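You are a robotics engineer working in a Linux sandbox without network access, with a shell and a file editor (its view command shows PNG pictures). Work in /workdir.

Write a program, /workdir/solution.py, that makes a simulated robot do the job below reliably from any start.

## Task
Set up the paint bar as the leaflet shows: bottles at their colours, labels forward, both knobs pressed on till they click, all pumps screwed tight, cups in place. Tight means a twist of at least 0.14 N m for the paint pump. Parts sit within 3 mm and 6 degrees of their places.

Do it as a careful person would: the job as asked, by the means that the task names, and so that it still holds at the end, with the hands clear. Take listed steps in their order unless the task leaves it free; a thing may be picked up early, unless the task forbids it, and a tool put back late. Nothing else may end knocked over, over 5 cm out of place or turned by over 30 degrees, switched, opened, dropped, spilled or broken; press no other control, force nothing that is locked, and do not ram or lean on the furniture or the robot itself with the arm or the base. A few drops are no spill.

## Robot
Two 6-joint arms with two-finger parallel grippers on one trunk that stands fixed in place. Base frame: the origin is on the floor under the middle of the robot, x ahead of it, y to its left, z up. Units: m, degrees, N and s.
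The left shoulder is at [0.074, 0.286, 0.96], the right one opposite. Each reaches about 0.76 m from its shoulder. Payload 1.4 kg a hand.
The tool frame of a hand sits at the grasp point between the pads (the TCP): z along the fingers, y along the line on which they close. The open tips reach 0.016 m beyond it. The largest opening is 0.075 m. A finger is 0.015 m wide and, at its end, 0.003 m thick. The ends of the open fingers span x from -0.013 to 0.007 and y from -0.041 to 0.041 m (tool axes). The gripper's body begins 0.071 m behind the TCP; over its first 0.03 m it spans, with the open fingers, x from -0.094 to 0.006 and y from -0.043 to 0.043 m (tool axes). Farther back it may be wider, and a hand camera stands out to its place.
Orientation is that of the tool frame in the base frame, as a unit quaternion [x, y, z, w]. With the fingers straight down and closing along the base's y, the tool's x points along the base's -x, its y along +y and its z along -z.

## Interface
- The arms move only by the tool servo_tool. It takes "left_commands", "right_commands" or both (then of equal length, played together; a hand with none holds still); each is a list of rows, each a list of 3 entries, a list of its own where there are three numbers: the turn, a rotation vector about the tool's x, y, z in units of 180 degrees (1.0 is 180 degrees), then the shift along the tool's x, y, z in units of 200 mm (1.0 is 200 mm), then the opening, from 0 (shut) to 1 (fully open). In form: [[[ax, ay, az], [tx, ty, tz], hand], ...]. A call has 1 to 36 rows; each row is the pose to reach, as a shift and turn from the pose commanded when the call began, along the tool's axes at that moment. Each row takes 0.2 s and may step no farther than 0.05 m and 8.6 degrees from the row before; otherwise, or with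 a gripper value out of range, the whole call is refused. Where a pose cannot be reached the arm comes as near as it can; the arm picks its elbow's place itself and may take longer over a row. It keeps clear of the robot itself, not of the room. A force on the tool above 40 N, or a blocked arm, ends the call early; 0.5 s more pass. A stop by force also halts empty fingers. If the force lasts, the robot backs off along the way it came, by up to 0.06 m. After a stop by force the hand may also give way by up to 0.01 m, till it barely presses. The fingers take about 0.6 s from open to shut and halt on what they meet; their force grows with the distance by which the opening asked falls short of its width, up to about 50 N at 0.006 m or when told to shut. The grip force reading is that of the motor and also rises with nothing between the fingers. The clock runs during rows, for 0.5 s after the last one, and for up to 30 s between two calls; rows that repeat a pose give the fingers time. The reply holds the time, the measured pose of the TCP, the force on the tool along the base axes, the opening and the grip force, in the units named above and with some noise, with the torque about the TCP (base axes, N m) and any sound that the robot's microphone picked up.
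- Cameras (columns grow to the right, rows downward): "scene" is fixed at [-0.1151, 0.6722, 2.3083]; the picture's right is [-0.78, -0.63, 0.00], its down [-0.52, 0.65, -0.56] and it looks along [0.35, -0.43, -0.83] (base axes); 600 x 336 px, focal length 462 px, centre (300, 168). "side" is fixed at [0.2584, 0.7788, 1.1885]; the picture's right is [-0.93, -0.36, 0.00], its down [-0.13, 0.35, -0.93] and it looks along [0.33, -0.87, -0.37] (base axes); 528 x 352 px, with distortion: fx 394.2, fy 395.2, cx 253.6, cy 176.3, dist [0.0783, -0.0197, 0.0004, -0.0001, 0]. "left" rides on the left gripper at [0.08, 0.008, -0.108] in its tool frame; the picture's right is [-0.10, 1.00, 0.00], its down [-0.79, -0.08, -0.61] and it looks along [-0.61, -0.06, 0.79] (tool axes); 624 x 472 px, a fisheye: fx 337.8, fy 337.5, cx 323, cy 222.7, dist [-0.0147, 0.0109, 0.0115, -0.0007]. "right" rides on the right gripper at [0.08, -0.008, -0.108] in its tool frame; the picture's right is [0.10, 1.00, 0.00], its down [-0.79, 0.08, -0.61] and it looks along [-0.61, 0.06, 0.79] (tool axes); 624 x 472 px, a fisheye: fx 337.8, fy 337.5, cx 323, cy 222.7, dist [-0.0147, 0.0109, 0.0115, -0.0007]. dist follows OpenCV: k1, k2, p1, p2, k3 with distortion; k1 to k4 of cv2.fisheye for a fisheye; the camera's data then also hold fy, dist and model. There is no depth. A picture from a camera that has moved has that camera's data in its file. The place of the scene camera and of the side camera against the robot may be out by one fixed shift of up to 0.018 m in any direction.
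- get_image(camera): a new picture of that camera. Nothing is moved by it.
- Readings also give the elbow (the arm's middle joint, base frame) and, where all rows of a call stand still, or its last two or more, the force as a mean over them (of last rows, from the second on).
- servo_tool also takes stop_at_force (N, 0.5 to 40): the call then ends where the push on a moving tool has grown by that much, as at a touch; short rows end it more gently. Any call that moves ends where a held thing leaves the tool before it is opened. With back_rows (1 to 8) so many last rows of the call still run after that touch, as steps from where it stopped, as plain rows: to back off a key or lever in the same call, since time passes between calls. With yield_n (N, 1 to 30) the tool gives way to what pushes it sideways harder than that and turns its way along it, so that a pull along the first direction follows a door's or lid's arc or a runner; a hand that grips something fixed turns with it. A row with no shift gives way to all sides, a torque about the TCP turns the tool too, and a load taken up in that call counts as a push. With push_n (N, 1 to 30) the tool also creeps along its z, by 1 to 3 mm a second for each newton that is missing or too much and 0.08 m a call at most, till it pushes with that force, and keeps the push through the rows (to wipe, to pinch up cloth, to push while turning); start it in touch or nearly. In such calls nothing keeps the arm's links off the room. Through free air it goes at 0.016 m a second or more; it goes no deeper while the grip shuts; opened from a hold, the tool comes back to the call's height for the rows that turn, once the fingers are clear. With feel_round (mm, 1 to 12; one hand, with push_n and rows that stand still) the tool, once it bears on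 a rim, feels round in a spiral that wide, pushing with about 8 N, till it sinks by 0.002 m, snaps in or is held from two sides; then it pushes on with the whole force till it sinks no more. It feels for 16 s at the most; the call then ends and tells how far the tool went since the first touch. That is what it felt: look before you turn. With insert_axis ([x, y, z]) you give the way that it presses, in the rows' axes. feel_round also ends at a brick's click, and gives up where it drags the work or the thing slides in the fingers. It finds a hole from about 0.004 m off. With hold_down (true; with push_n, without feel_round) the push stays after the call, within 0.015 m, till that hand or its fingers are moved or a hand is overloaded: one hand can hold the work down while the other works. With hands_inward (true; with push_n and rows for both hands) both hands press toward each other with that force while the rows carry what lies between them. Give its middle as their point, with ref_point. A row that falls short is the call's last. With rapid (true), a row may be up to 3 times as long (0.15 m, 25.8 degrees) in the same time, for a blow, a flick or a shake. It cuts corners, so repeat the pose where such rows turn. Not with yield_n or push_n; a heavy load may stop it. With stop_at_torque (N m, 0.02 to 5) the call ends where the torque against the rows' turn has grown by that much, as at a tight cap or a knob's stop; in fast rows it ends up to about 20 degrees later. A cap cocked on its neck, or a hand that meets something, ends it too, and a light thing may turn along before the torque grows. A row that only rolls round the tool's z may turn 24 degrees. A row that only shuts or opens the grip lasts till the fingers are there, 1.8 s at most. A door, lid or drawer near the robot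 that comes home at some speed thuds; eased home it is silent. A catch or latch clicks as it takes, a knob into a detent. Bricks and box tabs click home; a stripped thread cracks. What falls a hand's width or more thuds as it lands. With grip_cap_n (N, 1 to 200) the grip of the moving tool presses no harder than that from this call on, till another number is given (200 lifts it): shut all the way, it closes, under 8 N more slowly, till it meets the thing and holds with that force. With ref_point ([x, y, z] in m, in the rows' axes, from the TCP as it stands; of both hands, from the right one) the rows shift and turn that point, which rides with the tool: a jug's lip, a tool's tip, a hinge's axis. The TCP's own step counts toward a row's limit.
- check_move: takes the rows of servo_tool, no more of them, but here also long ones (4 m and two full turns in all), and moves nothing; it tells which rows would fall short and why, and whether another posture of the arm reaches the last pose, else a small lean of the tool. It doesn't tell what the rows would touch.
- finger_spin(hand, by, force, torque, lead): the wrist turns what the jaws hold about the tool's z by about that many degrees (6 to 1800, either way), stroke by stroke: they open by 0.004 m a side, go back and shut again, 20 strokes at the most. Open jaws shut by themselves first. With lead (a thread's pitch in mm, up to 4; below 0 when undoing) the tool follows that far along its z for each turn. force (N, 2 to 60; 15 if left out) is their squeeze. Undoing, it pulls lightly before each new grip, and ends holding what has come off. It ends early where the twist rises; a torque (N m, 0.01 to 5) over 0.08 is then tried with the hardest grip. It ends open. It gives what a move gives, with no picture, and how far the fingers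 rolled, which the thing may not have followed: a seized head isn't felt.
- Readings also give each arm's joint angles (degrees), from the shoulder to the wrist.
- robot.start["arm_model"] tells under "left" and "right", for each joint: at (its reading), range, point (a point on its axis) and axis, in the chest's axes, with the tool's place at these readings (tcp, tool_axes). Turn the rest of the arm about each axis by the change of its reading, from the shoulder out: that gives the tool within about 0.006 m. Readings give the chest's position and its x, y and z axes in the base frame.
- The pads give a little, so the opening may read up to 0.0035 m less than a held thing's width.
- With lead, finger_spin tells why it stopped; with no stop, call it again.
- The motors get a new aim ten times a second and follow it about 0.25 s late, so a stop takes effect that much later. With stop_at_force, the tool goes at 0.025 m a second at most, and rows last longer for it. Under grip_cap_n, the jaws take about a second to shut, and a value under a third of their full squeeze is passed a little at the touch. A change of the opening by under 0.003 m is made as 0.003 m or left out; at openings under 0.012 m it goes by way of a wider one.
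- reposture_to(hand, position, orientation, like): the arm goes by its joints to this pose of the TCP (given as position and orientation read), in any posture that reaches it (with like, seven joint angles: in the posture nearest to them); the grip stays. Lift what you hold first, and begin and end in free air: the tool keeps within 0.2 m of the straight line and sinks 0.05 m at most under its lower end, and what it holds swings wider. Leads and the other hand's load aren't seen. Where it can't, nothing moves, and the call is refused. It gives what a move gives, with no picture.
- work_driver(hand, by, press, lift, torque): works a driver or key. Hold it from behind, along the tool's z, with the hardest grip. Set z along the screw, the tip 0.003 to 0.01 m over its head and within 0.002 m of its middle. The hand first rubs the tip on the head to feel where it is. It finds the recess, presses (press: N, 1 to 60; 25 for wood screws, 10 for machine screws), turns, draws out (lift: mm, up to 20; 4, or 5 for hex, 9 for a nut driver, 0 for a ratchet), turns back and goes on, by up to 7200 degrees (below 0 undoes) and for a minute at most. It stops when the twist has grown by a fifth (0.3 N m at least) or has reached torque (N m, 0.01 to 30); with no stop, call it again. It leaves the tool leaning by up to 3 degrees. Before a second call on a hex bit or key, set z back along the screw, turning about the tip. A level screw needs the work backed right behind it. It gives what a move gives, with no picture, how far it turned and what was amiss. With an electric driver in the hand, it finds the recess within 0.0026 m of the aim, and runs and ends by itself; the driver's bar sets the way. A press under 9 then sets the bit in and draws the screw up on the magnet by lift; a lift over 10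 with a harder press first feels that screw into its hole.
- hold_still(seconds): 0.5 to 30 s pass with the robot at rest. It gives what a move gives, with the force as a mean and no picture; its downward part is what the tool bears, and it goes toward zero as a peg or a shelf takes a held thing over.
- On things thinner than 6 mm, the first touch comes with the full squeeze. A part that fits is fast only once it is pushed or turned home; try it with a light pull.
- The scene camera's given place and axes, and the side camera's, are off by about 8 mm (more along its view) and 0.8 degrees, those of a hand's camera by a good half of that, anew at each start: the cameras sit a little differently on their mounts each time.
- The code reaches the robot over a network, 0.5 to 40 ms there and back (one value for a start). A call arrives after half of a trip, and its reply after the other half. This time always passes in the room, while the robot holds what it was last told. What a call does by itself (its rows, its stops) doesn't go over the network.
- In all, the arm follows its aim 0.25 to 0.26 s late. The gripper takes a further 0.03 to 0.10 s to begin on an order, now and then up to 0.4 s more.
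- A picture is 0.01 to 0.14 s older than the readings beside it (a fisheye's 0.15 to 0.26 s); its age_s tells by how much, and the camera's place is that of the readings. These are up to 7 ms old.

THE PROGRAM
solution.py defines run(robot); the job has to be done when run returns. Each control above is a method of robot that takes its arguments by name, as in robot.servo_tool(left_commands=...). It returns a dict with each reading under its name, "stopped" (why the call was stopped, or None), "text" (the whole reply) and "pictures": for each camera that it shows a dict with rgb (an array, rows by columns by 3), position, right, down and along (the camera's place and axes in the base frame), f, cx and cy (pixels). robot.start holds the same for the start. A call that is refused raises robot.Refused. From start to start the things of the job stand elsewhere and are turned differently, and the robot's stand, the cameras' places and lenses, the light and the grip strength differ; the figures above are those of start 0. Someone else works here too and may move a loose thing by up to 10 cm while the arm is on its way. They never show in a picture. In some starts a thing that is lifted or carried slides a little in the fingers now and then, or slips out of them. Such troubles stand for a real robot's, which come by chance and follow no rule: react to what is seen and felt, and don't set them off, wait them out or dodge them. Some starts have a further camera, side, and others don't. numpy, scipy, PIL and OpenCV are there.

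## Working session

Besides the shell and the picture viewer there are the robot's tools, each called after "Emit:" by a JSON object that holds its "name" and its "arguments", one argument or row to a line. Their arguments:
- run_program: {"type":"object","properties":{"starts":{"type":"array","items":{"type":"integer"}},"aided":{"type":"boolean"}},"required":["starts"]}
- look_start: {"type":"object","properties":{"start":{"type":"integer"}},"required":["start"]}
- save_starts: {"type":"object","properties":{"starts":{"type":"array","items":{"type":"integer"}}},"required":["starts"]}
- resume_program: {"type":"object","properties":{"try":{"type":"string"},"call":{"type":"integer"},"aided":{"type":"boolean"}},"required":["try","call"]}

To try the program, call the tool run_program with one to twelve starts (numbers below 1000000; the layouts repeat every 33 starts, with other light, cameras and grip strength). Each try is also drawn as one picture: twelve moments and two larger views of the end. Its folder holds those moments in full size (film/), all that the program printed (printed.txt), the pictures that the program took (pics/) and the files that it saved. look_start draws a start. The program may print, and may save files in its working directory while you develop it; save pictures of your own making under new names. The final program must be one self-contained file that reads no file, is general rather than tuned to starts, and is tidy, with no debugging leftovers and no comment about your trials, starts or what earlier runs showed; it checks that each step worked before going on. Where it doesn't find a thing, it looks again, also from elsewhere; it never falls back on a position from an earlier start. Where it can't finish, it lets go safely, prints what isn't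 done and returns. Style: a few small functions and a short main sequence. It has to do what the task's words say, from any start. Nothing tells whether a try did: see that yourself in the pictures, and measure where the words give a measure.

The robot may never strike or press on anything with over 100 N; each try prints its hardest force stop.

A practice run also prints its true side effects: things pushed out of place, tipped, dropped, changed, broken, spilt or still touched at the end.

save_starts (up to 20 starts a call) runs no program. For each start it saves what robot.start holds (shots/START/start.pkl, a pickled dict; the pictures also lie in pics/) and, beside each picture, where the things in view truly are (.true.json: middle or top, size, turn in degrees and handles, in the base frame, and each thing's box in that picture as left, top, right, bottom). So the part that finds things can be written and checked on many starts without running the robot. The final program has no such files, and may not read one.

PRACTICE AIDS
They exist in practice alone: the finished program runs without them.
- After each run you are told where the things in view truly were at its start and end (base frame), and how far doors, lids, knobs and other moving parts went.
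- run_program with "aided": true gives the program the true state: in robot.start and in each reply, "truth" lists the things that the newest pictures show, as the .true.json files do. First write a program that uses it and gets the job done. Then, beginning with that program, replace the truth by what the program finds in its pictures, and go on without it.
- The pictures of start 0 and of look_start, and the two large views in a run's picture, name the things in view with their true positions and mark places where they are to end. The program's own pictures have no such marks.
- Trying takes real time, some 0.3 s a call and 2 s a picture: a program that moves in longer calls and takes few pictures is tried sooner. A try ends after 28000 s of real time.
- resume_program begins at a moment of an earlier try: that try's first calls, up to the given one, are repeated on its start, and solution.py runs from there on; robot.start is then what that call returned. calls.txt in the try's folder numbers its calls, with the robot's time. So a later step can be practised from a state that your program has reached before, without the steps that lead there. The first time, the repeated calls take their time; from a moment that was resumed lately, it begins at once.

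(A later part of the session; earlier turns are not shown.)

```bash
cd /workdir && cat src/65_grips.py src/68_seats.py src/70_planning.py src/75_looking.py; cat w/h.py w/e3.py
```

```text
# ---------------------------------------------------------------- ways to hold the things

GRIP = np.dtype([("pose", float, (4, 4)), ("width", float), ("opening", float), ("cost", float), ("final", bool)])
ROUND = np.arange(0, 360, 10)


def grips(point, depth, width, opening, azimuths, tilts, rolls=(0, 180), best=0, cost=0.0, final=True):
    """Grips in a thing's own axes (mm, degrees), with the finger tips this deep past the point.
    The point is turned by each azimuth. Those that are not final only serve to lay the thing elsewhere."""
    azimuth, tilt, roll = grid(azimuths, tilts, rolls)
    found = np.zeros(len(tilt), GRIP)
    points = rot(2, rad(azimuth)) @ np.array(point) / 1e3
    found["pose"] = tool_pose(points, rad(azimuth), rad(tilt), rad(roll)) @ at(z=depth / 1e3 - 0.016)
    found["width"], found["opening"], found["final"] = width / 1e3, opening / 1e3, final
    found["cost"] = cost + abs(tilt - best) / 60
    return found


def usable(shape, *families):
    """The grips in which the hand, but for its finger tips, is clear of the thing."""
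    found = np.concatenate(families)
    balls = hand_balls(found["width"] + 0.004)
    free = clearance([(shape, np.eye(4))], apply(found["pose"], balls[..., :3]), balls[..., 3])
    return found[((free > np.clip(-0.1 * balls[..., 2] - 0.002, 0.0005, 0.01)) | (balls[..., 2] > 0.004)).all(1)]


GRIPS = {
    "base": usable(BASE, *[grips((way * BACK_ROW, 0, 24), 9, 16.6, 42, [90 * way], (0, 15, 30, 45)) for way in (1, -1)],
                   *[grips((x, way * 61.4, 24), 9, 11.3, 36, [90 - 90 * way], (0, 15, 30, 45), cost=0.5) for way in (1, -1) for x in (33, -33)]),
    **{colour: usable(BOTTLES[colour], *[grips((0, 0, 121), 10, 22, 50, ROUND, [tilt], best=20) for tilt in (0, 15, 30, 45, 60, 75, 88)])
       for colour in COLOURS},
    "plate": usable(PLATE, grips((0, 0, 4), 5, 42, 62, (0, 180), (0, 10, 20, 30, 45))),
    "knob": usable(KNOB, *[grips((0, 0, 3), depth, 18.4, 36, ROUND, np.arange(0, 140, 15), best=45, cost=cost) for depth, cost in ((6.5, 0), (3.5, 0.5))],
                   grips((0, 0, 0), 5, 29, 44, ROUND, [90], (90, 270), best=90, cost=1, final=False)),
    "pump": usable(PUMP, *[grips((0, 0, z), depth, 33, 50, ROUND, np.arange(0, 130, 10), best=30, cost=cost) for z, depth, cost in ((0, 9, 0), (2, 4, 0.4))],
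                   *[grips((0, 0, z), 4.5, width, width + 18, ROUND, np.arange(30, 151, 15), best=90, cost=cost, final=False)
                     for z, width, cost in ((-22, 12, 0.5), (-55, 6, 1), (-78, 6, 1.2), (-100, 6, 1.5), (30, 21, 1))],
                   grips((-12, 0, 0), 4, 18, 28, ROUND, [90], (90, 270), best=90, cost=1, final=False)),
    "rail": usable(RAIL, grips((0, 0, 10), 4, 46, 66, (0, 180), (0, 15, 30, 45), final=False),
                   grips((2, 0, 16), 6, 32, 44, (90, 270), (0, 20, 40, 45, 50), best=45),
                   *[grips((x, y, 16), 6, 6, 20, (0, 180), (0, 15, 30), cost=0.5) for x in (33, -33) for y in (20, -20)]),
    "cup": usable(CUP, grips((0, 0, 29), 7, 38, 53, ROUND, (0, 15, 30, 45), best=15)),
}
# From above, with the wrist over the thing: the shut fingers just over a knob, and the grips that turn a pump.
WORKING_GRIPS = {
    "knob": usable(KNOB, grips((0, 0, 14.5), -5, 0, 0, ROUND, (5, 10, 15, 25), [0], best=10)),
    "pump": usable(PUMP, grips((0, 0, 3), 5, 33, 47, ROUND, (5, 15, 25, 35), [0], best=15)),
}


# Where each thing belongs on the base: its poses there, how far it sinks into its seat, how far of that the seat is
# tight, and the point that enters there first (from the thing's origin, in the base's axes). A square thing is
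# hooked in by a corner, and drawn aside with a force (N).
Seat = namedtuple("Seat", "name poses depth rim foot draw", defaults=[0.0])
STATION_XS, POST_XS, BACK_Y, FRONT_Y = (np.array(mm) / 1e3 for mm in (STATIONS, POSTS, BACK_ROW, FRONT_ROW))
SEATS = (
    *[Seat(colour, at([x], BACK_Y, 0.008), 0.016, 0.016, (0.024, -0.024, 0), 1.0) for colour, x in zip(COLOURS, STATION_XS)],
    Seat("plate", at(0, BACK_Y, 0.1175) @ turns(2), 0.0335, 0.0335, (0, 0, 0)),
    *[Seat("knob", at(x, BACK_Y, 0.1415) @ turns(36), 0.024, 0.024, (0, 0, -0.0145)) for x in POST_XS],
    *[Seat("pump", at(x, BACK_Y, 0.1447) @ turns(36), 0.107, 0.0085, (0, 0, -0.009)) for x in STATION_XS],
    Seat("rail", at(0, FRONT_Y, 0.018) @ turns(2), 0.006, 0.006, (0.13, -0.023, 0), 2.5),
    *[Seat("cup", at(x, FRONT_Y, 0.023) @ turns(12), 0.011, 0.011, (0, 0, 0)) for x in STATION_XS[::-1]],
)
PARTS = {seat.name for seat in SEATS}


# ---------------------------------------------------------------- planning

Plan = namedtuple("Plan", "cost arm grip place")
NO_PLAN = Plan(np.inf, None, None, None)
BACK_OFF = at(z=-0.04)


def strain(qs):
    """A cost for coming near the joints' ends, and for leaning far out."""
    room = joint_room(qs)
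    return np.where(room > rad(3), 0.12 / np.maximum(room, 0.01) + 2 * np.maximum(qs[..., 1] - rad(48), 0), np.inf)


def tightness(arm, solids, qs, widths):
    """A cost for coming near the solids; the finger tips may come nearest."""
    centres, radii = arm.balls(qs, widths)
    allowance = np.minimum(0.002 + 0.11 * norm(centres[..., :1, :] - centres, axis=-1), 0.018)
    allowance[..., len(FINGER_BALLS):2 * len(FINGER_BALLS)] = allowance[..., :len(FINGER_BALLS)]
    share = (clearance(solids, centres, radii) / allowance).min(-1)
    return np.where(share > 0.4, 1 / np.clip(share, 0.4, 2), np.inf)


def rate(world, arm, thing, places, grips, lift, enough=150):
    """What it costs to take or put the thing at each place with each grip, till enough ways are found: (places, grips)."""
    rated, tools = np.full((len(places), len(grips)), np.inf), places[:, None] @ grips["pose"]
    outermost = hand_balls(grips["opening"])[:, OUTERMOST]
    lowest = ((outermost[..., :3] * tools[..., None, 2, :3]).sum(-1) - outermost[..., 3]).min(-1) + tools[..., 2, 3]
    some = np.argwhere((lowest > TABLE) & (joint_room(arm.joints.solve(tools)) > 0))
    tools, grips = tools[tuple(some.T)], grips[some[:, 1]]
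    qs = arm.joints.solve(np.stack([tools, tools @ BACK_OFF, shifted(tools, UP * lift), shifted(tools, UP * lift / 2)], 1))
    costs = strain(qs).max(-1) + np.where(abs(qs - qs[:, :1]).max((-1, -2)) < 1, 0, np.inf)
    widths, solids = np.stack([grips[key] for key in ("opening", "opening", "width", "width")], 1), world.obstacles(thing, *world.arms)
    order = best_of(costs + grips["cost"], 2400)
    for part in np.split(order, np.arange(300, len(order), 300)):
        if len(part) and np.isfinite(rated).sum() < enough:
            rated[tuple(some[part].T)] = costs[part] + tightness(arm, solids, qs[part], widths[part]).max(-1)
    return rated


def pick_lift(thing):
    """How far a thing is raised straight up: a pump that hangs must clear its hole."""
    if thing.name == "pump" and lean(thing.pose) < 1:
        return 0.125
    return 0.01 if thing.name in ("pump", "knob") else 0.03


def taking_costs(world, arm, thing, grips):
    """After a setback chance has a say, so that the same grip is not tried over and over."""
    chance = 0.7 * min(world.setbacks, 2) * world.rng.random(len(grips))
    return rate(world, arm, thing, thing.pose[None], grips, pick_lift(thing))[0] + grips["cost"] + chance


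def free_places(world, thing, keep_out=(), count=120, tries=9000):
    """Random poses in which the thing could rest on the table or a tray, well clear of the others."""
    rng, shape, middle = world.rng, thing.shape, world.base.pose[1, 3]
    rests = lying(0) @ at(yaw=rad([-61, 61])) if thing.name == "pump" else np.array([group[0] for group in thing.kind.rests])
    yaws = np.where(rng.random(tries) < 0.4, rng.choice((0, np.pi), tries), rng.uniform(-np.pi, np.pi, tries))
    places = at(world.edge + rng.uniform(0.04, 0.32, tries), middle + rng.uniform(-0.5, 0.5, tries), 0, yaws) @ rng.choice(rests, tries)
    skins = apply(places, shape.skin[::1 + len(shape.skin) // 40])
    floors = world.floor(np.concatenate([skins + (x, y, 0) for x, y in ((0.012, 0.012), (-0.012, -0.012))], 1))
    level = (np.ptp(floors, axis=1) == 0) & (skins[..., 0].min(1) > world.edge + 0.02) & (abs(skins[..., 1] - middle).max(1) < 0.52)
    places = shifted(places[level], np.outer(floors[level, 0] - apply(places[level], shape.skin)[..., 2].min(1), UP))
    solids = world.solids(thing, *world.arms, *world.named("left tray", "right tray"))
    return places[clearance([*solids, *keep_out], apply(places, shape.skin[::1 + len(shape.skin) // 60])).min(1) > 0.018][:count]


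def best_of(costs, count):
    return np.argsort(costs)[:min(count, np.isfinite(costs).sum())]


def plans(world, thing, places, lift, final):
    """The best way to bring the thing to each of the places in one go."""
    found = [Plan(np.inf, None, None, place) for place in places]
    for arm in world.arms:
        grips = GRIPS[thing.name][GRIPS[thing.name]["final"] >= final]
        taking = taking_costs(world, arm, thing, grips)
        if len(some := best_of(taking, 120 if final else 30)):
            costs = rate(world, arm, thing, places, grips[some], lift) + taking[some]
            found = [Plan(row.min(), arm, grips[some[row.argmin()]], old.place) if row.min() < old.cost else old
                     for row, old in zip(costs, found)]
    return found


def plan_move(world, thing, seats, lift):
    """The best way to bring the thing to one of its seats or, failing that, to a place from which it can get there."""
    direct = min(plans(world, thing, seats, lift, True), key=lambda plan: plan.cost)
    if direct.cost < 7:
        return direct, True
    steps = sorted((plan for plan in plans(world, thing, free_places(world, thing), 0.03, False) if plan.arm), key=lambda plan: plan.cost)[:60]
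    if not steps:
        return direct, True
    onward = np.full(len(steps), 20.0)
    for arm in world.arms:
        grips = GRIPS[thing.name][GRIPS[thing.name]["final"]]
        putting = rate(world, arm, thing, seats[::1 + len(seats) // 12], grips, lift).min(0) + grips["cost"]
        if len(some := best_of(putting, 100)):
            costs = rate(world, arm, thing, np.array([plan.place for plan in steps]), grips[some], 0.03) + putting[some]
            onward = np.minimum(onward, costs.min(1))
    totals = onward + [0.5 * plan.cost for plan in steps]
    return (direct, True) if direct.cost < totals.min() + 1 else (steps[totals.argmin()], False)


def plan_stroke(world, thing, grips, way, lift):
    """The grip with which the thing can be moved farthest along a way from where it is, and that part of the way."""
    best = NO_PLAN
    for arm in world.arms:
        some = grips[best_of(rate(world, arm, thing, thing.pose[None], grips, lift)[0], 60)]
        costs = rate(world, arm, thing, way, some, 0.01, np.inf)
        costs[1:][abs(np.diff(arm.joints.solve(way[:, None] @ some["pose"]), axis=0)).max(-1) > 0.4] = np.inf
        for grip, column in zip(some, costs.T):
            count = np.cumprod(column < 4).sum()
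            if count > 1 and (cost := len(way) - count + grip["cost"] + column[:count].mean()) < best.cost:
                best = Plan(cost, arm, grip, way[:count])
    return best


def upright(arm, qs):
    """The nearest joint readings at which the arm's load does not lean."""
    tools = arm.joints.place(qs)
    axis = (tools @ arm.load.local)[..., :3, 2]
    turn = unit(np.cross(axis, UP)) * np.arccos(np.clip(axis[..., 2:], -1, 1))
    return arm.joints.solve(nudged(tools, np.concatenate([turn, 0 * turn], -1)))


class Router:
    """Finds a way for an arm and its load between two postures, by straight legs between a few stops."""

    def __init__(self, world, arm, goal):
        self.arm, self.rng, self.solids = arm, world.rng, world.obstacles(arm, arm.load)
        self.level = arm.load and arm.load.name in (*COLOURS, "plate", "rail", "cup")
        self.ends = np.array([arm.joints.q, goal])
        self.end_centres, radii = self.balls(self.ends)
        self.end_room = clearance(self.solids, self.end_centres, radii)

    def balls(self, qs):
        centres, radii = self.arm.balls(qs)
        if not self.arm.load:
            return centres, radii
        skin = self.arm.load.shape.skin[::1 + len(self.arm.load.shape.skin) // 90]
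        return np.concatenate([centres, apply(self.arm.joints.place(qs) @ self.arm.load.local, skin)], 1), np.r_[radii, 0 * skin[:, 0]]

    def free(self, qs):
        """Whether the postures keep a margin, which may shrink towards what the two ends have."""
        centres, radii = self.balls(qs)
        near_ends = np.minimum(0.7 * self.end_room, self.end_room - 0.002) + 7 * self.margin * norm(centres[:, None] - self.end_centres, axis=-1)
        fits = (clearance(self.solids, centres, radii) > np.minimum(near_ends.min(1), self.margin)).all(1)
        return fits & (joint_room(qs) > min(rad(1), joint_room(self.ends).min() - 0.01))

    def leg(self, a, b):
        path = np.linspace(a, b, int(abs(b - a) @ (30, 30, 22, 14, 10, 8)) + 3)
        if self.level:
            level, shares = upright(self.arm, path), np.linspace(0, 1, len(path))[:, None]
            path = level + (1 - shares) * (a - level[0]) + shares * (b - level[-1])
        if abs(np.diff(path, axis=0)).max() < 0.25 and self.free(path[::4]).all() and self.free(path).all():
            return path[1:]

    def stops(self, count):
        """The two ends, postures raised and drawn back from them, and random ones in between."""
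        tools = self.arm.joints.place(self.ends)
        inward = unit((shoulder(self.arm.side) - tools[:, :3, 3]) * (1, 1, 0))
        near = [shifted(tools, UP * up + inward * back) for up in (0.04, 0.08, 0.13) for back in (0, up / 2)] + [tools @ at(z=-back) for back in (0.04, 0.09)]
        shares = np.clip(self.rng.uniform(-0.5, 1.5, (count, 1)), 0, 1)
        drawn = self.ends[0] + shares * (self.ends[1] - self.ends[0]) + self.rng.normal(size=(count, 6)) * self.rng.uniform(0.03, 0.5, (count, 1))
        drawn[:, 1] -= self.rng.uniform(0, 0.5, count) ** 2
        qs = np.r_[self.arm.joints.solve(np.concatenate(near)), drawn]
        qs = upright(self.arm, qs) if self.level else qs
        return np.r_[self.ends, qs[self.free(qs)]]

    def route(self):
        for count, self.margin in ((30, 0.022), (120, 0.018), (120, 0.011), (300, 0.006)):
            stops, legs = self.stops(count), {}
            lengths = cdist(*[stops * (3, 3, 2, 1.5, 1, 1)] * 2) ** 1.1 + 0.6
            for _ in range(3 * count):
                before, way = dijkstra(lengths, indices=1, return_predecessors=True)[1], [0]
                while before[way[-1]] >= 0:
                    way.append(before[way[-1]])
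                pairs = list(zip(way, way[1:]))
                for pair in pairs:
                    if pair not in legs:
                        legs[pair] = self.leg(*stops[list(pair)])
                    if legs[pair] is None:
                        lengths[pair] = lengths[pair[::-1]] = np.inf
                        break
                else:
                    if pairs:
                        return [legs[pair] for pair in pairs]
                    break


def leaves_room(world, arm, qs, other_qs):
    """Whether the postures keep clear of the room and of the other arm in its postures, truly and as the robot reads them."""
    other = world.other(arm)
    truly = [(Balls(*other.balls(q)), np.eye(4)) for q in other_qs] + world.obstacles(*world.arms)
    read = [(Balls(*arm_balls(other.side, q, other.width)), np.eye(4)) for q in other_qs]
    return np.minimum(clearance(truly, *arm.balls(qs)), clearance(read, *arm_balls(arm.side, qs, arm.width))).min(1) > 0.026


def viewpoints(world, arm, points, solids, liking, other_qs):
    """Joint readings from which the arm's camera sees the points well, the best first.
    liking(sights, distances) gives a cost for the directions and lengths of the lines of sight."""
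    azimuth, tilt, roll, distance = grid(rad(np.arange(0, 360, 20)), rad([0, 20, 40, 60]), rad(np.arange(-90, 91, 45)), (0.17, 0.22, 0.28, 0.36))
    tools = tool_pose(np.zeros(3), azimuth, tilt, roll)
    sights = tools[:, :3, :3] @ unit(np.array([-0.25, 0, 1]))
    eyes = points.mean(0) - distance[:, None] * sights
    qs = arm.joints.solve(shifted(tools, eyes - apply(tools, arm.camera.local[:3, 3])))
    costs = 0.3 * strain(qs) + liking(sights, distance) + 0.05 * norm(qs - arm.joints.q, axis=1)
    some = best_of(costs, 400)
    some = some[leaves_room(world, arm, qs[some], [world.other(arm).joints.q, *other_qs])][:40]
    hidden = np.array([1 - unhidden(eyes[k], points, solids).mean() for k in some])
    return qs[some[np.argsort(costs[some] + 4 * hidden)]]


# ---------------------------------------------------------------- getting about and looking

# Postures from which the hands' cameras survey the table: azimuth, reach, height, tilt, roll. The last is for rest.
SURVEY = ((10, 0.27, 1.03, 8, -10), (-20, 0.27, 1.03, 8, 10), (-50, 0.27, 1.03, 8, -35), (-50, 0.4, 1.04, 25, -10),
          (-20, 0.4, 1.04, 25, -35), (10, 0.4, 1.04, 25, 25), (40, 0.4, 1.04, 25, 55), (40, 0.27, 1.03, 8, 20))


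def posture(arm, azimuth, reach, height, tilt, roll):
    azimuth, roll = SIDES[arm.side] * rad([azimuth, roll])
    p = shoulder(arm.side) * (1, 1, 0) + (reach * np.cos(azimuth), reach * np.sin(azimuth), height)
    return inverse(arm.side, tool_pose(p, azimuth, rad(tilt), roll))


def travel(world, arm, goal):
    if abs(goal - arm.joints.q).max() < 0.02:
        return
    legs = Router(world, arm, goal).route()
    if legs is None:
        raise Trouble(f"the {arm.side} arm finds no free way")
    for leg in legs:
        arm.follow(leg)


def park(world, *arms):
    for arm in arms:
        travel(world, arm, posture(arm, *SURVEY[-1]))


def survey(world):
    """Looks the table over, each time from somewhat other places, and finds the things that are not known."""
    park(world, *world.arms)
    views = []
    for arm in world.arms:
        arm.grip(WIDEST)
        for stop in SURVEY:
            varied = posture(arm, *stop + world.rng.uniform((-12, -0.02, -0.04, 0, -25), (12, 0.04, 0, 12, 25)))
            usual = not world.base or joint_room(varied) < 0.05 or clearance(world.obstacles(arm), *arm.balls(varied)).min() < 0.02
            travel(world, arm, posture(arm, *stop) if usual else varied)
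            views.append(world.snap(arm))
        park(world, arm)
    world.find_all(views)


def go_to_see(world, arm, points, solids, liking, other_qs=()):
    for q in viewpoints(world, arm, points, solids, liking, other_qs)[:3]:
        try:
            return travel(world, arm, q)
        except Trouble:
            continue


def examine(world, thing):
    """Looks at a loose thing from close by, from further sides while it is not clear which way round it lies."""
    arm = world.arms[int(thing.middle[1] < 0)]
    park(world, world.other(arm))
    earlier = np.zeros((1, 3))
    for _ in range(4):
        faces = thing.doubtful_faces

        def liking(sights, distances):
            return 6 * distances + np.maximum(sights @ earlier.T - 0.6, 0).max(1) * 5 + (3 * (sights @ faces.T).min(1) if len(faces) else 0)

        go_to_see(world, arm, apply(thing.pose, thing.shape.skin), world.solids(thing, *world.arms), liking)
        proved = thing in world.look(arm, thing)
        thing.orient()
        earlier = np.r_[earlier, [unit(thing.middle - arm.camera.pose[:3, 3])]]
        if proved and not len(thing.doubtful_faces):
            return


def watch(world, arm, points, tools):
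    """Brings the other arm's camera to where it sees these points across the first one's line of sight,
    and leaves that one room for these poses."""
    own = unit((points.mean(0) - arm.camera.pose[:3, 3]) * (1, 1, 0.3))
    watcher = world.other(arm)
    watcher.grip(WIDEST)
    go_to_see(world, watcher, points, world.solids(watcher, arm.load, world.base),
              lambda sights, distances: 5 * distances + 0.5 * abs(sights @ own) + 3 * abs(sights[:, 2] + 0.7), arm.joints.solve(tools))
    return watcher




# ---- dev harness
import os, pickle, time, sys, traceback
np.set_printoptions(suppress=True, linewidth=170, precision=1)
for _v in list(globals().values()):
    if isinstance(_v, type) and _v.__module__ == '<run_path>': _v.__module__ = 'sol'
START = int(os.getcwd().split('start')[-1].split('_')[0])
class Spy:
    def __init__(s, robot, n=0): s.r, s.start, s.n, s.t, s.truth, s.f = robot, robot.start, n, robot.start.get('t', 0), robot.start.get('truth', []), open('log.txt', 'w')
    def __getattr__(s, name):
        if name == 'Refused': return s.r.Refused
        def call(**k):
            r = getattr(s.r, name)(**k); s.n += 1; s.t = r.get('t', s.t); s.last = r
            if r.get('truth'): s.truth = r['truth']
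            side = 'left' if 'left_commands' in k or k.get('hand') == 'left' else 'right'
            if name == 'servo_tool': FR.append((side, k[side + '_commands'], read_tool(r, side), r.get('stopped'), r[side + '_contact_force'], r[side + '_ft_torque'], dict(CTX)))
            if name == 'get_image': s.f.write(f"{s.n} pic {k['camera']}\n")
            else:
                extra = ' '.join(l for l in r['text'].split('\n') if l and not l.startswith(('left', 'right', 'chest', 't:', 'truth', '{', ' ', 'stopped')))[:400]
                s.f.write(f"{s.n} t={s.t:.1f} {name[:6]} {side[0]} rows={len(k.get(side + '_commands', []))} {({a: b for a, b in k.items() if 'commands' not in a}) or ''} p={1e3 * np.array(r[side + '_position'])} F={r[side + '_contact_force']} M={r[side + '_ft_torque']} w={1e3 * r[side + '_width']:.1f} {(r.get('stopped') or '')[:70]} {extra}\n")
            s.f.flush(); return r
        return call
def say(*a):
    print(*a); SPY.f.write('## ' + ' '.join(map(str, a)) + '\n')
def note(*a): SPY.f.write('#  ' + ' '.join(map(str, a)) + '\n')
def save(world, tag, loud=True):
    for a in world.arms: a.robot = None
    pickle.dump((world, SPY.n), open(f'ck_{tag}.pkl', 'wb'))
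    for a in world.arms: a.robot = SPY
    pickle.dump(FR, open('fr.pkl', 'wb')); note(f'[{tag}] call {SPY.n} t={SPY.t:.0f} cpu={time.process_time():.0f}')
    if loud: print(f'{tag[:2]}{SPY.n}', end=' ')
def begin(robot):
    """A fresh world, or the one saved at the moment that is resumed (named in /workdir/w/resume.txt)."""
    global SPY
    if robot.start.get('t', 0) < 1:
        SPY = Spy(robot); FR.append({s: read_tool(robot.start, s) for s in SIDES}); return World(SPY)
    class U(pickle.Unpickler):
        def find_class(s, m, n): return globals()[n] if n in globals() and not m.startswith(('numpy', 'scipy')) else super().find_class(m, n)
    world, n = U(open(dict(l.split() for l in open('/workdir/w/resume.txt'))[str(START)], 'rb')).load(); SPY = Spy(robot, n)
    for a in world.arms: a.robot = SPY
    for t in world.known: t.kind = KINDS[t.name]; t.shape = t.kind.shape
    return world
def true_of(world, thing):
    """The truth entry nearest to a thing, and the belief's error against the base (mm, base axes)."""
    B = [t for t in SPY.truth if 'base' in t['name']]
    m = [t for t in SPY.truth if thing.name in t['name'] and (thing.name != 'cup' or 'rail' not in t['name'])]
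    if not B or not m: return None
    TB = at(*B[0]['centre'][:2], B[0]['foot_top_z'][0], rad(B[0]['yaw'])); mine = apply(inv(world.base.pose), thing.middle)
    t = min(m, key=lambda t: norm(apply(inv(TB), np.array(t['centre'])) - mine)); c = apply(inv(TB), np.array(t['centre']))
    return f"{thing.name} true {1e3 * c} yaw {wrap(t['yaw'] - B[0]['yaw'], 360):.0f} tilt {t['tilt']} z {t['foot_top_z']} | mine {1e3 * mine} yaw {deg(heading(inv(world.base.pose) @ thing.pose)):.1f} tilt {deg(lean(thing.pose)):.1f}"
_match, _look, FOUND = World.match, World.look, []
def _m(self, view, thing, slips=(0,)):
    global VIEW; VIEW = view; before = thing.pose; f = _match(self, view, thing, slips); FOUND.append((thing, f, before)); return f
def _l(self, arm, *things):
    FOUND.clear(); state = pickle.dumps([(t.name, t.pose, self.belief.doubt(t.slope(t.pose[:3, 3]) - arm.camera.slope(t.pose[:3, 3]))) for t in self.things]); r = _look(self, arm, *things); v = VIEW
    pickle.dump((v.rgb, v.free, v.dist, v.focal, v.middle, v.table, v.camera, [(t.name, t.pose) for t in self.things], state, [(b.centres, b.radii) for b, _ in v.screens], arm.pose, arm.width), open(f'v_{SPY.n}.pkl', 'wb'))
    note('look', SPY.n, arm.side[0], ' '.join('%s %.2f/%d%s(%.0f)' % (t.name[:3], f.support, f.count, '' if t.proved_by(f) else '!', 1e3 * norm(gap(b, f.pose)[3:])) for t, f, b in FOUND if f.count and (t in things or t.missed or t.parent)))
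    return r
World.match, World.look = _m, _l
_follow, FR, CTX = Arm.follow, [], {}
def _f(self, path, pace=0.04, push=None, spot=None):
    CTX.update(load=self.load and (self.load.name, self.load.local), push=push, aim=path[-1]); n = SPY.n
    try: _follow(self, path, pace, push, spot)
    finally:
        CTX.clear(); g = gap(forward(self.side, path[-1]), forward(self.side, self.joints.q))
        if SPY.n > n: SPY.f.seek(SPY.f.tell() - 1); SPY.f.write(f" err={1e3 * g[3:]} {deg(norm(g[:3])):.1f} {'' if push is None else 'P%s' % push}\n")
Arm.follow = _f
_take = take
def take(world, plan, thing):
    note('take', thing.name, plan.arm.side, 'cost %.1f tilt %.0f w %.0f' % (plan.cost, deg(np.arccos(-(thing.pose @ plan.grip['pose'])[2, 2])), 1e3 * plan.grip['width']), 'signs', thing.signs[:4]); _take(world, plan, thing); note('width %.1f' % (1e3 * plan.arm.width), true_of(world, thing))
_print = print
def print(*a, **k):
    if a and a[0] == 'Setback:':
        _print('\nSETBACK', SPY.n, str(a[1])[:110], end=' '); note('SETBACK', a[1], '|', ' < '.join(f.name for f in traceback.extract_tb(a[1].__traceback__)[:0:-1])); save(WORLD, f'trouble{SPY.n}', False)
    else: _print(*a, **k)
_survey = survey
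def survey(world):
    _survey(world); m = [(n, k.number - len(world.named(n))) for n, k in KINDS.items() if len(world.named(n)) < k.number]; note('missing', m)
    if m: print('missing', m, end=' ')
def run(robot):
    global WORLD
    WORLD = world = begin(robot); ok = True
    if not world.things:
        ok = persist(world, survey); save(world, 'survey')
    for k, seat in enumerate(SEATS):
        if is_done(world, seat): continue
        if not ok or not (ok := persist(world, install, seat)): break
        note('done', true_of(world, occupant(world, seat))); save(world, f'{seat.name}{k}')
    persist(world, free_hands); save(world, 'end')
    print('\nundone', [seat.name for seat in SEATS if not is_done(world, seat)], 'cpu %.0f' % time.process_time())
```

Emit:
{"name": "run_program", "arguments": {
  "starts": [4,11,17],
  "aided": true
}}

```text
start 4: the program ran to its end; ended at 3270 s after 2643 calls; force stops 1, the hardest at 52 N; side effects: none; picture: runs/016_start4/film.png
truly, at the start (base frame, m): paint bar base middle [0.576, 0.02, 0.816], turned -88.0 degrees; white paint bottle middle [0.625, 0.325, 0.814], turned -85.0 degrees; portion cup middle [0.48, 0.424, 0.762], turned -151.0 degrees; yellow paint bottle middle [0.535, 0.325, 0.814], turned -94.0 degrees; portion cup middle [0.466, 0.322, 0.762], turned 21.0 degrees; red paint bottle middle [0.723, 0.358, 0.808], turned 98.0 degrees; portion cup middle [0.39, 0.413, 0.762], turned -90.0 degrees; blue paint bottle middle [0.563, 0.442, 0.814], turned -42.0 degrees; portion cup middle [0.361, 0.326, 0.762], turned 119.0 degrees; neck plate middle [0.511, -0.198, 0.758], turned 0.0 degrees; cup rail middle [0.51, 0.237, 0.754], turned 0.0 degrees; paint pump middle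 [0.404, -0.391, 0.761], turned 148.0 degrees; paint pump middle [0.497, -0.307, 0.761], turned -3.0 degrees; paint pump middle [0.548, -0.392, 0.761], turned 91.0 degrees; paint pump middle [0.713, -0.345, 0.755], turned -17.0 degrees; post knob middle [0.387, -0.247, 0.755], turned -119.0 degrees
truly, at the end (base frame, m): paint bar base middle [0.415, 0.018, 0.816], turned -90.0 degrees; white paint bottle middle [0.445, 0.116, 0.816], turned -90.0 degrees; portion cup middle [0.48, 0.424, 0.762], turned -151.0 degrees; yellow paint bottle middle [0.445, 0.051, 0.816], turned -90.0 degrees; portion cup middle [0.466, 0.322, 0.762], turned 21.0 degrees; red paint bottle middle [0.445, -0.015, 0.816], turned -91.0 degrees; portion cup middle [0.39, 0.413, 0.762], turned -90.0 degrees; blue paint bottle middle [0.445, -0.081, 0.816], turned -90.0 degrees; portion cup middle [0.361, 0.326, 0.762], turned 119.0 degrees; neck plate middle [0.446, 0.019, 0.861], turned 90.0 degrees; cup rail middle [0.51, 0.237, 0.754], turned 0.0 degrees; paint pump middle [0.448, 0.056, 0.842], turned 144.0 degrees; paint pump middle [0.45, 0.115, 0.842], turned 74.0 degrees; paint pump middle [0.447, -0.01, 0.843], turned 167.0 degrees; paint pump middle [0.713, -0.345, 0.755], turned -17.0 degrees; post knob middle [0.445, 0.161, 0.881], turned 60.0 degrees
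su52 
SETBACK 69 the left arm was stopped in row 3 (left hand): the held thing left the tool; the commanded pose is now the mea wh191 ye241 re312 bl380 pl420 kn487 
SETBACK 759 the knob does not sit in its seat 
SETBACK 899 the knob is the wrong way round 
SETBACK 1032 the right arm cannot reach kn1177 
SETBACK 1280 there is no way to seat the pump pu1492 
SETBACK 1588 the right arm was stopped in row 7 (right hand): the arm was blocked; the commanded pose is now the measured o pu1847 
SETBACK 2015 the left arm was stopped in row 5 (left hand): the arm was blocked; the commanded pose is now the measured one 
SETBACK 2084 the fingers missed the pump 
SETBACK 2087 the left arm was stopped in row 4 (left hand): the force on the tool passed its limit at 52 N (the readings ar 
SETBACK 2229 the fingers missed the pump pu2301 
SETBACK 2306 there is no way to take the pump 
SETBACK 2362 there is no way to take the pump 
SETBACK 2418 there is no way to take the pump 
SETBACK 2474 there is no way to take the pump 
SETBACK 2530 there is no way to take the pump 
SETBACK 2586 there is no way to take the pump 
SETBACK 2642 there is no way to take the pump en2643 
undone ['pump', 'rail', 'cup', 'cup', 'cup', 'cup'] cpu 183

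start 11: the program ran to its end; ended at 2342 s after 1759 calls; force stops 0; side effects: none; picture: runs/016_start11/film.png
truly, at the start (base frame, m): paint bar base middle [0.48, 0.024, 0.816], turned -92.0 degrees; white paint bottle middle [0.582, 0.366, 0.814], turned -102.0 degrees; portion cup middle [0.4, 0.404, 0.762], turned -130.0 degrees; yellow paint bottle middle [0.485, 0.325, 0.814], turned -94.0 degrees; portion cup middle [0.41, 0.333, 0.762], turned -90.0 degrees; red paint bottle middle [0.657, 0.421, 0.808], turned -103.0 degrees; portion cup middle [0.34, 0.413, 0.762], turned -90.0 degrees; blue paint bottle middle [0.485, 0.413, 0.814], turned -96.0 degrees; portion cup middle [0.34, 0.333, 0.762], turned -90.0 degrees; neck plate middle [0.47, -0.201, 0.758], turned -4.0 degrees; cup rail middle [0.46, 0.237, 0.754], turned 0.0 degrees; paint pump middle [0.34, -0.392, 0.761], turned 105.0 degrees; paint pump middle [0.422, -0.332, 0.761], turned -105.0 degrees; paint pump middle [0.5, -0.365, 0.823], turned -4.0 degrees; paint pump middle [0.572, -0.37, 0.823], turned -4.0 degrees; post knob middle [0.318, -0.236, 0.755], turned 81.0 degrees
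truly, at the end (base frame, m): paint bar base middle [0.413, 0.016, 0.816], turned -90.0 degrees; white paint bottle middle [0.445, 0.115, 0.816], turned -92.0 degrees; portion cup middle [0.385, -0.083, 0.778], turned -66.0 degrees; yellow paint bottle middle [0.445, 0.049, 0.816], turned -92.0 degrees; portion cup middle [0.386, -0.017, 0.778], turned 101.0 degrees; red paint bottle middle [0.444, -0.017, 0.816], turned -92.0 degrees; portion cup middle [0.387, 0.049, 0.778], turned -5.0 degrees; blue paint bottle middle [0.444, -0.083, 0.816], turned -92.0 degrees; portion cup middle [0.387, 0.115, 0.778], turned 66.0 degrees; neck plate middle [0.444, 0.015, 0.861], turned 90.0 degrees; cup rail middle [0.386, 0.016, 0.766], turned 90.0 degrees; paint pump middle [0.439, -0.081, 0.842], turned -119.0 degrees; paint pump middle [0.449, -0.014, 0.842], turned 122.0 degrees; paint pump middle [0.45, 0.115, 0.842], turned 95.0 degrees; paint pump middle [0.45, 0.048, 0.842], turned 85.0 degrees; post knob middle [0.445, 0.159, 0.881], turned 167.0 degrees
su52 wh119 ye176 
SETBACK 191 the fingers missed the red 
SETBACK 256 the fingers missed the red 
SETBACK 320 the left arm was stopped in row 6 (left hand): the held thing left the tool; the commanded pose is now the mea re417 bl466 
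SETBACK 480 the right arm was stopped in row 4 (right hand): the held thing left the tool; the commanded pose is now the m pl575 kn647 kn739 pu894 pu1053 pu1254 pu1444 ra1490 cu1545 
SETBACK 1553 the cup is not where it was cu1664 cu1709 cu1756 en1759 
undone [] cpu 151

start 17: the program ran to its end; ended at 2481 s after 1878 calls; force stops 0; side effects: none; picture: runs/016_start17/film.png
truly, at the start (base frame, m): paint bar base middle [0.528, -0.029, 0.816], turned -97.0 degrees; white paint bottle middle [0.625, 0.275, 0.814], turned -85.0 degrees; portion cup middle [0.46, 0.363, 0.762], turned -90.0 degrees; yellow paint bottle middle [0.535, 0.275, 0.814], turned -94.0 degrees; portion cup middle [0.46, 0.283, 0.762], turned -90.0 degrees; red paint bottle middle [0.713, 0.315, 0.808], turned -65.0 degrees; portion cup middle [0.396, 0.34, 0.762], turned -151.0 degrees; blue paint bottle middle [0.526, 0.388, 0.814], turned 12.0 degrees; portion cup middle [0.39, 0.283, 0.762], turned -90.0 degrees; neck plate middle [0.511, -0.248, 0.758], turned 0.0 degrees; cup rail middle [0.51, 0.187, 0.754], turned 0.0 degrees; paint pump middle [0.379, -0.385, 0.758], turned -151.0 degrees; paint pump middle [0.479, -0.41, 0.823], turned 0.0 degrees; paint pump middle [0.551, -0.41, 0.823], turned 0.0 degrees; paint pump middle [0.678, -0.428, 0.759], turned 83.0 degrees; post knob middle [0.405, -0.317, 0.761], turned -90.0 degrees
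truly, at the end (base frame, m): paint bar base middle [0.402, -0.027, 0.816], turned -90.0 degrees; white paint bottle middle [0.433, 0.072, 0.816], turned -92.0 degrees; portion cup middle [0.375, -0.125, 0.778], turned -37.0 degrees; yellow paint bottle middle [0.434, 0.006, 0.816], turned -91.0 degrees; portion cup middle [0.375, -0.06, 0.778], turned -25.0 degrees; red paint bottle middle [0.433, -0.06, 0.816], turned -91.0 degrees; portion cup middle [0.376, 0.073, 0.778], turned -49.0 degrees; blue paint bottle middle [0.433, -0.126, 0.816], turned -92.0 degrees; portion cup middle [0.374, 0.006, 0.778], turned -19.0 degrees; neck plate middle [0.433, -0.028, 0.861], turned 90.0 degrees; cup rail middle [0.375, -0.027, 0.766], turned 90.0 degrees; paint pump middle [0.438, -0.057, 0.842], turned 126.0 degrees; paint pump middle [0.439, 0.071, 0.842], turned 82.0 degrees; paint pump middle [0.439, 0.006, 0.842], turned 88.0 degrees; paint pump middle [0.435, -0.121, 0.842], turned 158.0 degrees; post knob middle [0.433, 0.116, 0.881], turned -6.0 degrees
missing [('pump', 1)] su52 wh121 ye161 re201 bl250 pl294 kn352 
SETBACK 360 there is no way to take the knob missing [('pump', 1)] 
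SETBACK 533 there is no way to seat the knob kn704 pu857 pu1014 pu1178 
SETBACK 1290 there is no way to seat the pump pu1565 ra1606 cu1649 cu1702 cu1740 
SETBACK 1767 the cup is not to be seen over its seat cu1874 en1878 
undone [] cpu 159
```

View /workdir/runs/016_start11/film.png

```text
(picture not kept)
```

```bash
cd /workdir && cat w/lg.sh && ls runs/016_start11 | grep -v '^v_' | head -50 && W=200 bash w/lg.sh 016 11 0 500 | grep -n "^#" | grep -v "look" | cut -c1-220 | head -70
```

```text
#!/bin/bash
# lg.sh run start from to
awk -v a=$3 -v b=$4 '{if ($1+0>0) n=$1+0; if (n>=a && n<=b) print}' /workdir/runs/$(printf %03d $((10#$1)))_start$2/log.txt | grep -v "rows=1  p" | grep -v " pic " | sed "s/servo_ //; s/left joints allow.*//; s/right joints allow.*//; s/ M=\[[^]]*\]/${M:+&}/; s/stop_at_force/saf/; s/  */ /g" | cut -c1-${W:-190}
calls.txt
ck_blue3.pkl
ck_cup12.pkl
ck_cup13.pkl
ck_cup14.pkl
ck_cup15.pkl
ck_end.pkl
ck_knob5.pkl
ck_knob6.pkl
ck_plate4.pkl
ck_pump10.pkl
ck_pump7.pkl
ck_pump8.pkl
ck_pump9.pkl
ck_rail11.pkl
ck_red2.pkl
ck_survey.pkl
ck_trouble1553.pkl
ck_trouble191.pkl
ck_trouble256.pkl
ck_trouble320.pkl
ck_trouble480.pkl
ck_white0.pkl
ck_yellow1.pkl
film
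film.png
fr.pkl
log.txt
pics
printed.txt
solution.py
21:# missing []
22:# [survey] call 52 t=53 cpu=27
40:# take white left cost 1.6 tilt 30 w 22 signs [ 2.2 -1. 0. 0. ]
51:# width 23.1 white true [-349. 171. 99.] yaw -12 tilt 0 z [0.771, 0.907] | mine [-350.9 171. 100.3] yaw -11.6 tilt 0.7
69:# hook 0 [ 1.3 -1.2 10.1]
71:# hook 1 [ 2.4 -1.7 9. ]
76:# sits 1.3 white true [-99. 31. 76.] yaw -2 tilt 0 z [0.748, 0.884] | mine [-98.1 30.1 77.1] yaw -0.3 tilt 0.3
80:# sits 1.0
81:# done white true [-99. 31. 76.] yaw -2 tilt 0 z [0.748, 0.884] | mine [-99. 31. 76.] yaw 0.0 tilt 0.0
82:# [white0] call 119 t=156 cpu=31
83:# take yellow left cost 1.4 tilt 30 w 22 signs [ 4.3 -3.1 0. -0.3]
97:# width 23.4 yellow true [-309. 71. 102.] yaw -4 tilt 0 z [0.774, 0.911] | mine [-310.3 71.7 103.1] yaw -3.2 tilt 0.1
111:# hook 0 [ 1.2 -2.5 10. ]
113:# hook 1 [ 1.1 -1.8 9.7]
115:# hook -1 [ 1.7 -3.8 9.6]
117:# hook 2 [ 0.5 -1. 10.1]
119:# hook -2 [ 1.4 -3.6 9.8]
130:# hook 0 [ 0.5 -2.1 8.9]
135:# sits 1.1 yellow true [-32. 30. 76.] yaw 0 tilt 0 z [0.748, 0.884] | mine [-32.7 30.8 77. ] yaw -0.2 tilt 0.3
139:# sits 0.6
140:# done yellow true [-32. 30. 76.] yaw 0 tilt 0 z [0.748, 0.884] | mine [-33. 31. 76.] yaw 0.0 tilt 0.0
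141:# [yellow1] call 176 t=230 cpu=34
142:# take red left cost 2.0 tilt 44 w 22 signs [3. 0.6 0. 0. ]
156:# SETBACK the fingers missed the red | shut < close_on < take < take < fetch < install
157:# [trouble191] call 191 t=250 cpu=35
179:# missing []
180:# take red left cost 2.4 tilt 45 w 22 signs [ 7.1 -0. 0. 0. ]
191:# SETBACK the fingers missed the red | shut < close_on < take < take < fetch < install
192:# [trouble256] call 256 t=326 cpu=40
214:# missing []
215:# take red left cost 2.8 tilt 60 w 22 signs [10.7 -1.3 0. 0. ]
225:# SETBACK the left arm was stopped in row 6 (left hand): the held thing left the tool; the commanded pose is now the measured one | take_stop < play < follow < _f < glide < take < take < fetch < insta
226:# [trouble320] call 320 t=401 cpu=44
252:# missing []
253:# take red left cost 2.3 tilt 45 w 22 signs [ 3.4 -2.2 0. 0. ]
264:# width 23.1 red true [-402. 246. 92.] yaw -27 tilt 0 z [0.764, 0.9] | mine [-405.9 246.3 94.4] yaw -26.3 tilt 0.4
279:# hook 0 [ 1.1 -1.4 8.7]
284:# sits -0.3 red true [33. 32. 76.] yaw -2 tilt 1 z [0.748, 0.884] | mine [32.6 30.9 75.5] yaw -0.5 tilt 0.5
288:# sits -0.2
289:# done red true [33. 32. 76.] yaw -1 tilt 0 z [0.748, 0.884] | mine [33. 31. 76.] yaw -0.0 tilt 0.1
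290:# [red2] call 417 t=514 cpu=52
291:# take blue left cost 1.6 tilt 30 w 22 signs [ 7.6 -2.9 0. -0.2]
304:# width 23.1 blue true [-396. 71. 98.] yaw -6 tilt 1 z [0.77, 0.907] | mine [-397.6 70. 99.9] yaw -6.4 tilt 1.1
322:# hook 0 [ 0.7 -1.4 10. ]
324:# hook 1 [ 1.4 -1.5 8.2]
329:# sits 1.5 blue true [100. 32. 76.] yaw -2 tilt 1 z [0.748, 0.885] | mine [99.5 31.6 77.3] yaw 0.1 tilt 0.3
333:# sits 1.1
334:# done blue true [99. 31. 76.] yaw -1 tilt 0 z [0.748, 0.884] | mine [99. 31. 76.] yaw -0.0 tilt 0.1
335:# [blue3] call 466 t=574 cpu=58
336:# take plate right cost 2.3 tilt 20 w 42 signs [0.]
349:# SETBACK the right arm was stopped in row 4 (right hand): the held thing left the tool; the commanded pose is now the measured one | take_stop < play < follow < _f < glide < take < take < fetch < ins
350:# [trouble480] call 480 t=593 cpu=59
```

```bash
cd /workdir && W=260 bash w/lg.sh 016 11 176 192; echo ....; W=260 bash w/lg.sh 016 11 245 257; echo ...; W=260 bash w/lg.sh 016 11 308 328; echo ...; W=260 bash w/lg.sh 016 11 466 490
```

```text
# look 176 r bas 0.58/232(0) yel 0.57/86(4)
# sits 0.6
# done yellow true [-32. 30. 76.] yaw 0 tilt 0 z [0.748, 0.884] | mine [-33. 31. 76.] yaw 0.0 tilt 0.0
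# [yellow1] call 176 t=230 cpu=34
# take red left cost 2.0 tilt 44 w 22 signs [3. 0.6 0. 0. ]
177 t=234.3 r rows=16 p=[ 266.2 -473.3 1030.6] F=[0.1, -0.7, -0.6] w=75.0 err=[-0.6 0.3 0.6] 0.2 
178 t=235.0 l rows=1 {'grip_cap_n': 200} p=[426.5 53.6 916. ] F=[0.7, -0.8, -0.7] w=50.4 
179 t=236.9 l rows=6 p=[493.1 145.5 977.7] F=[-0.4, 0.3, -0.3] w=50.4 err=[-0.1 2.1 -0.3] 0.4 
180 t=239.6 l rows=11 p=[590.3 411. 936.8] F=[-2.0, -0.8, -0.1] w=50.4 err=[-1.2 0.6 2.1] 0.2 
181 t=240.8 l rows=3 p=[626.8 442.3 902.3] F=[-0.2, -0.8, -0.1] w=50.4 err=[-1.2 2.2 0.4] 0.1 
# look 183 l red 0.50/88(1)
184 t=242.8 l rows=3 p=[640.7 430.1 889.5] F=[-1.7, -0.5, -0.7] w=50.4 err=[-0.1 -2.3 0.5] 0.4 
# look 186 l red 0.49/86(0)
187 t=245.1 l rows=3 p=[657.9 425.3 874.6] F=[0.6, 0.0, -0.4] w=50.4 err=[ 3.8 0.2 -0.5] 0.7 
188 t=246.1 l rows=2 p=[653.7 426.5 870.4] F=[1.7, 1.2, -0.2] w=50.4 err=[-0.4 1.4 -4.9] 0.5 
189 t=247.3 l rows=1 {'grip_cap_n': 200} p=[652.9 426.5 870.7] F=[1.4, 0.0, 0.7] w=45.0 
190 t=248.3 l rows=1 {'grip_cap_n': 200} p=[653. 426.2 870.7] F=[1.3, 1.5, -0.1] w=50.1 
191 t=249.6 l rows=4 p=[627.9 439.5 900.9] F=[1.7, -0.1, -0.7] w=50.1 err=[0.6 1.6 1.8] 0.3 
# SETBACK the fingers missed the red | shut < close_on < take < take < fetch < install
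# [trouble191] call 191 t=250 cpu=35
192 t=253.0 l rows=14 p=[ 265.5 471.8 1028.6] F=[0.3, 0.1, 0.6] w=50.1 err=[-1.3 -1.8 -1.4] 0.2 
....
245 t=313.7 l rows=1 {'grip_cap_n': 200} p=[ 264.7 472.8 1030.4] F=[0.4, -0.5, 0.6] w=50.1 
246 t=317.3 l rows=15 p=[628.7 435.7 901.8] F=[-2.8, -0.3, -0.7] w=50.1 err=[ 1.2 -1.5 0.6] 0.4 
# look 248 l red 0.60/89(11)
249 t=319.3 l rows=3 p=[649.6 427.7 891.3] F=[-2.0, 0.0, -0.7] w=50.1 err=[ 0.5 -0.9 1.7] 0.4 
# look 251 l red 0.58/85(3)
252 t=321.3 l rows=3 p=[664.6 422. 875.7] F=[-2.1, -0.2, 0.8] w=50.1 err=[2.1 0.3 1.1] 0.7 
253 t=322.3 l rows=2 p=[661.6 421.7 871.3] F=[1.8, 1.0, -1.0] w=50.1 err=[-0.9 -0.1 -3.5] 0.4 
254 t=323.8 l rows=1 {'grip_cap_n': 200} p=[660.8 422.2 871.1] F=[-1.0, 0.0, 0.4] w=45.0 
255 t=325.0 l rows=1 {'grip_cap_n': 200} p=[660.8 422.2 871.2] F=[0.7, 0.2, -0.3] w=50.1 
256 t=326.4 l rows=4 p=[634.2 436. 897.1] F=[1.9, 0.5, 0.7] w=50.1 err=[-1.4 1.3 -2.6] 0.4 
# SETBACK the fingers missed the red | shut < close_on < take < take < fetch < install
# [trouble256] call 256 t=326 cpu=40
257 t=329.9 l rows=15 p=[ 264. 472.5 1029.6] F=[1.0, 1.7, -0.7] w=50.1 err=[-2.8 -1.1 -0.4] 0.4 
...
309 t=385.2 r rows=3 p=[ 266.2 -475.2 1030.8] F=[0.6, 0.1, -1.2] w=75.0 err=[-0.6 -1.6 0.8] 0.4 
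# missing []
# take red left cost 2.8 tilt 60 w 22 signs [10.7 -1.3 0. 0. ]
310 t=389.7 l rows=1 {'grip_cap_n': 200} p=[ 265.7 473.1 1029.9] F=[-0.1, 0.0, -0.2] w=50.1 
311 t=393.5 l rows=16 p=[633.9 451.6 892.7] F=[0.4, -1.9, -0.1] w=50.1 err=[3.1 0.5 2.3] 0.6 
# look 313 l red 0.53/62(4)
314 t=395.5 l rows=3 p=[646.5 433.5 883.5] F=[-2.0, -1.8, 1.0] w=50.1 err=[-0.1 -1.3 0.3] 0.2 
# look 316 l red 0.59/60(1)
317 t=397.6 l rows=3 p=[660.4 421.4 874.1] F=[-1.1, 0.0, -0.3] w=50.1 err=[ 0.7 -1.1 0.7] 0.3 
318 t=398.5 l rows=2 p=[661.4 423.4 874.4] F=[-1.2, 0.0, 0.0] w=50.1 err=[1.7 0.8 1. ] 0.5 
319 t=399.5 l rows=1 {'grip_cap_n': 200} p=[661.6 423.6 874.7] F=[-1.0, -0.5, 0.5] w=22.8 
320 t=401.1 l rows=6 p=[670.2 425.8 928. ] F=[0.6, 0.5, -0.3] w=0.0 stopped in row 6 (left hand): the held thing left the tool; the comman err=[ 8.6 2.3 23.3] 4.2 
# SETBACK the left arm was stopped in row 6 (left hand): the held thing left the tool; the commanded pose is now the measured one | take_stop < play < follow < _f < glide < take < take < fetch < install
# [trouble320] call 320 t=401 cpu=44
# look 322 l red 0.04/47!(3)
323 t=403.0 l rows=1 {'grip_cap_n': 200} p=[670.3 426.3 927.3] F=[0.8, 0.8, 0.5] w=38.1 
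324 t=404.3 l rows=4 p=[638.4 451.2 933.8] F=[3.2, 0.6, -0.2] w=38.1 err=[ -5.3 1.2 -11.9] 2.9 
325 t=408.1 l rows=16 p=[ 269.5 471.4 1033.5] F=[1.9, 0.7, -0.3] w=38.1 err=[ 2.7 -2.2 3.5] 0.7 
326 t=409.0 l rows=2 p=[ 263.8 472.8 1029.9] F=[0.9, -0.4, 0.4] w=38.1 err=[-3. -0.8 -0.1] 0.8 
327 t=410.0 l rows=1 {'grip_cap_n': 200} p=[ 263.7 473.1 1030. ] F=[1.1, -0.1, -0.1] w=75.0 
328 t=412.1 l rows=8 p=[ 320.4 292.6 1006.3] F=[0.5, 0.5, 0.5] w=75.0 err=[-1.6 -2. 1.2] 0.4 
...
# look 466 r bas 0.53/156(0) blu 0.47/73(1)
# sits 1.1
# done blue true [99. 31. 76.] yaw -1 tilt 0 z [0.748, 0.884] | mine [99. 31. 76.] yaw -0.0 tilt 0.1
# [blue3] call 466 t=574 cpu=58
# take plate right cost 2.3 tilt 20 w 42 signs [0.]
467 t=576.3 l rows=5 p=[ 462.7 1. 1005.6] F=[1.4, -0.7, 0.4] w=49.8 err=[1. 0.7 0.7] 0.4 
468 t=580.8 l rows=20 p=[ 264.8 473.8 1029.7] F=[1.5, -0.1, 0.3] w=49.8 err=[-2. 0.2 -0.3] 0.5 
469 t=581.8 r rows=1 {'grip_cap_n': 200} p=[ 416.7 -224.6 970.7] F=[-0.8, -0.5, 0.1] w=62.1 
470 t=584.1 r rows=9 p=[ 454.9 -196.1 806.6] F=[0.0, -0.2, 0.6] w=62.1 err=[ 2.8 -0.7 -0.4] 0.4 
# look 472 r pla 0.61/125(2) blu 0.48/61(2)
473 t=586.5 r rows=3 p=[ 457.7 -197.5 786.9] F=[-0.6, 0.5, 1.1] w=62.1 err=[-2.1 -0.9 -3.5] 0.6 
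474 t=587.4 r rows=2 p=[ 459.5 -197.7 788.2] F=[1.2, -0.1, -0.3] w=62.1 err=[-0.7 0.7 -2.2] 0.3 
# look 476 r pla 0.59/126(1) blu 0.45/27(1)
477 t=589.7 r rows=3 p=[ 467.9 -200.5 770.8] F=[-0.6, -0.1, 0.4] w=62.1 err=[ 0.7 -1.4 -1.4] 0.2 
478 t=590.7 r rows=2 p=[ 468.6 -199.2 772.2] F=[-0.4, 1.0, 0.4] w=62.1 err=[ 1.4 -0.1 0. ] 0.3 
479 t=592.1 r rows=1 {'grip_cap_n': 200} p=[ 467.6 -198.6 772.2] F=[0.5, -0.3, 1.0] w=41.1 
480 t=593.4 r rows=4 p=[ 468.3 -198.3 803.7] F=[0.7, 0.0, 0.0] w=6.0 stopped in row 4 (right hand): the held thing left the tool; the comma err=[0.7 0.5 1.6] 0.5 
# SETBACK the right arm was stopped in row 4 (right hand): the held thing left the tool; the commanded pose is now the measured one | take_stop < play < follow < _f < glide < take < take < fetch < install
# [trouble480] call 480 t=593 cpu=59
# look 482 r pla 0.19/41!(2) blu 0.46/25(1)
483 t=595.7 r rows=1 {'grip_cap_n': 200} p=[ 467.8 -198.1 802.9] F=[-0.2, -0.6, -0.2] w=38.1 
484 t=597.1 r rows=4 p=[ 452.5 -197.7 839.1] F=[0.5, 0.9, 0.5] w=38.1 err=[-1.6 -0.3 -1.3] 0.3 
485 t=600.6 r rows=15 p=[ 266. -470.8 1029.9] F=[-0.5, 0.9, -0.5] w=38.1 err=[-0.8 2.8 -0.1] 0.5 
486 t=601.6 l rows=1 {'grip_cap_n': 200} p=[ 264.8 473.5 1029.6] F=[-0.3, 0.9, 0.1] w=75.0 
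487 t=603.2 l rows=5 p=[ 331.6 407.4 1023.6] F=[0.5, 0.9, 0.8] w=75.0 err=[ 2. -0.5 0.2] 0.6 
490 t=607.7 l rows=16 p=[ 338.7 230.1 1008.5] F=[-1.5, 0.2, -0.6] w=75.0 err=[0.6 2.1 1.9] 0.3 
```

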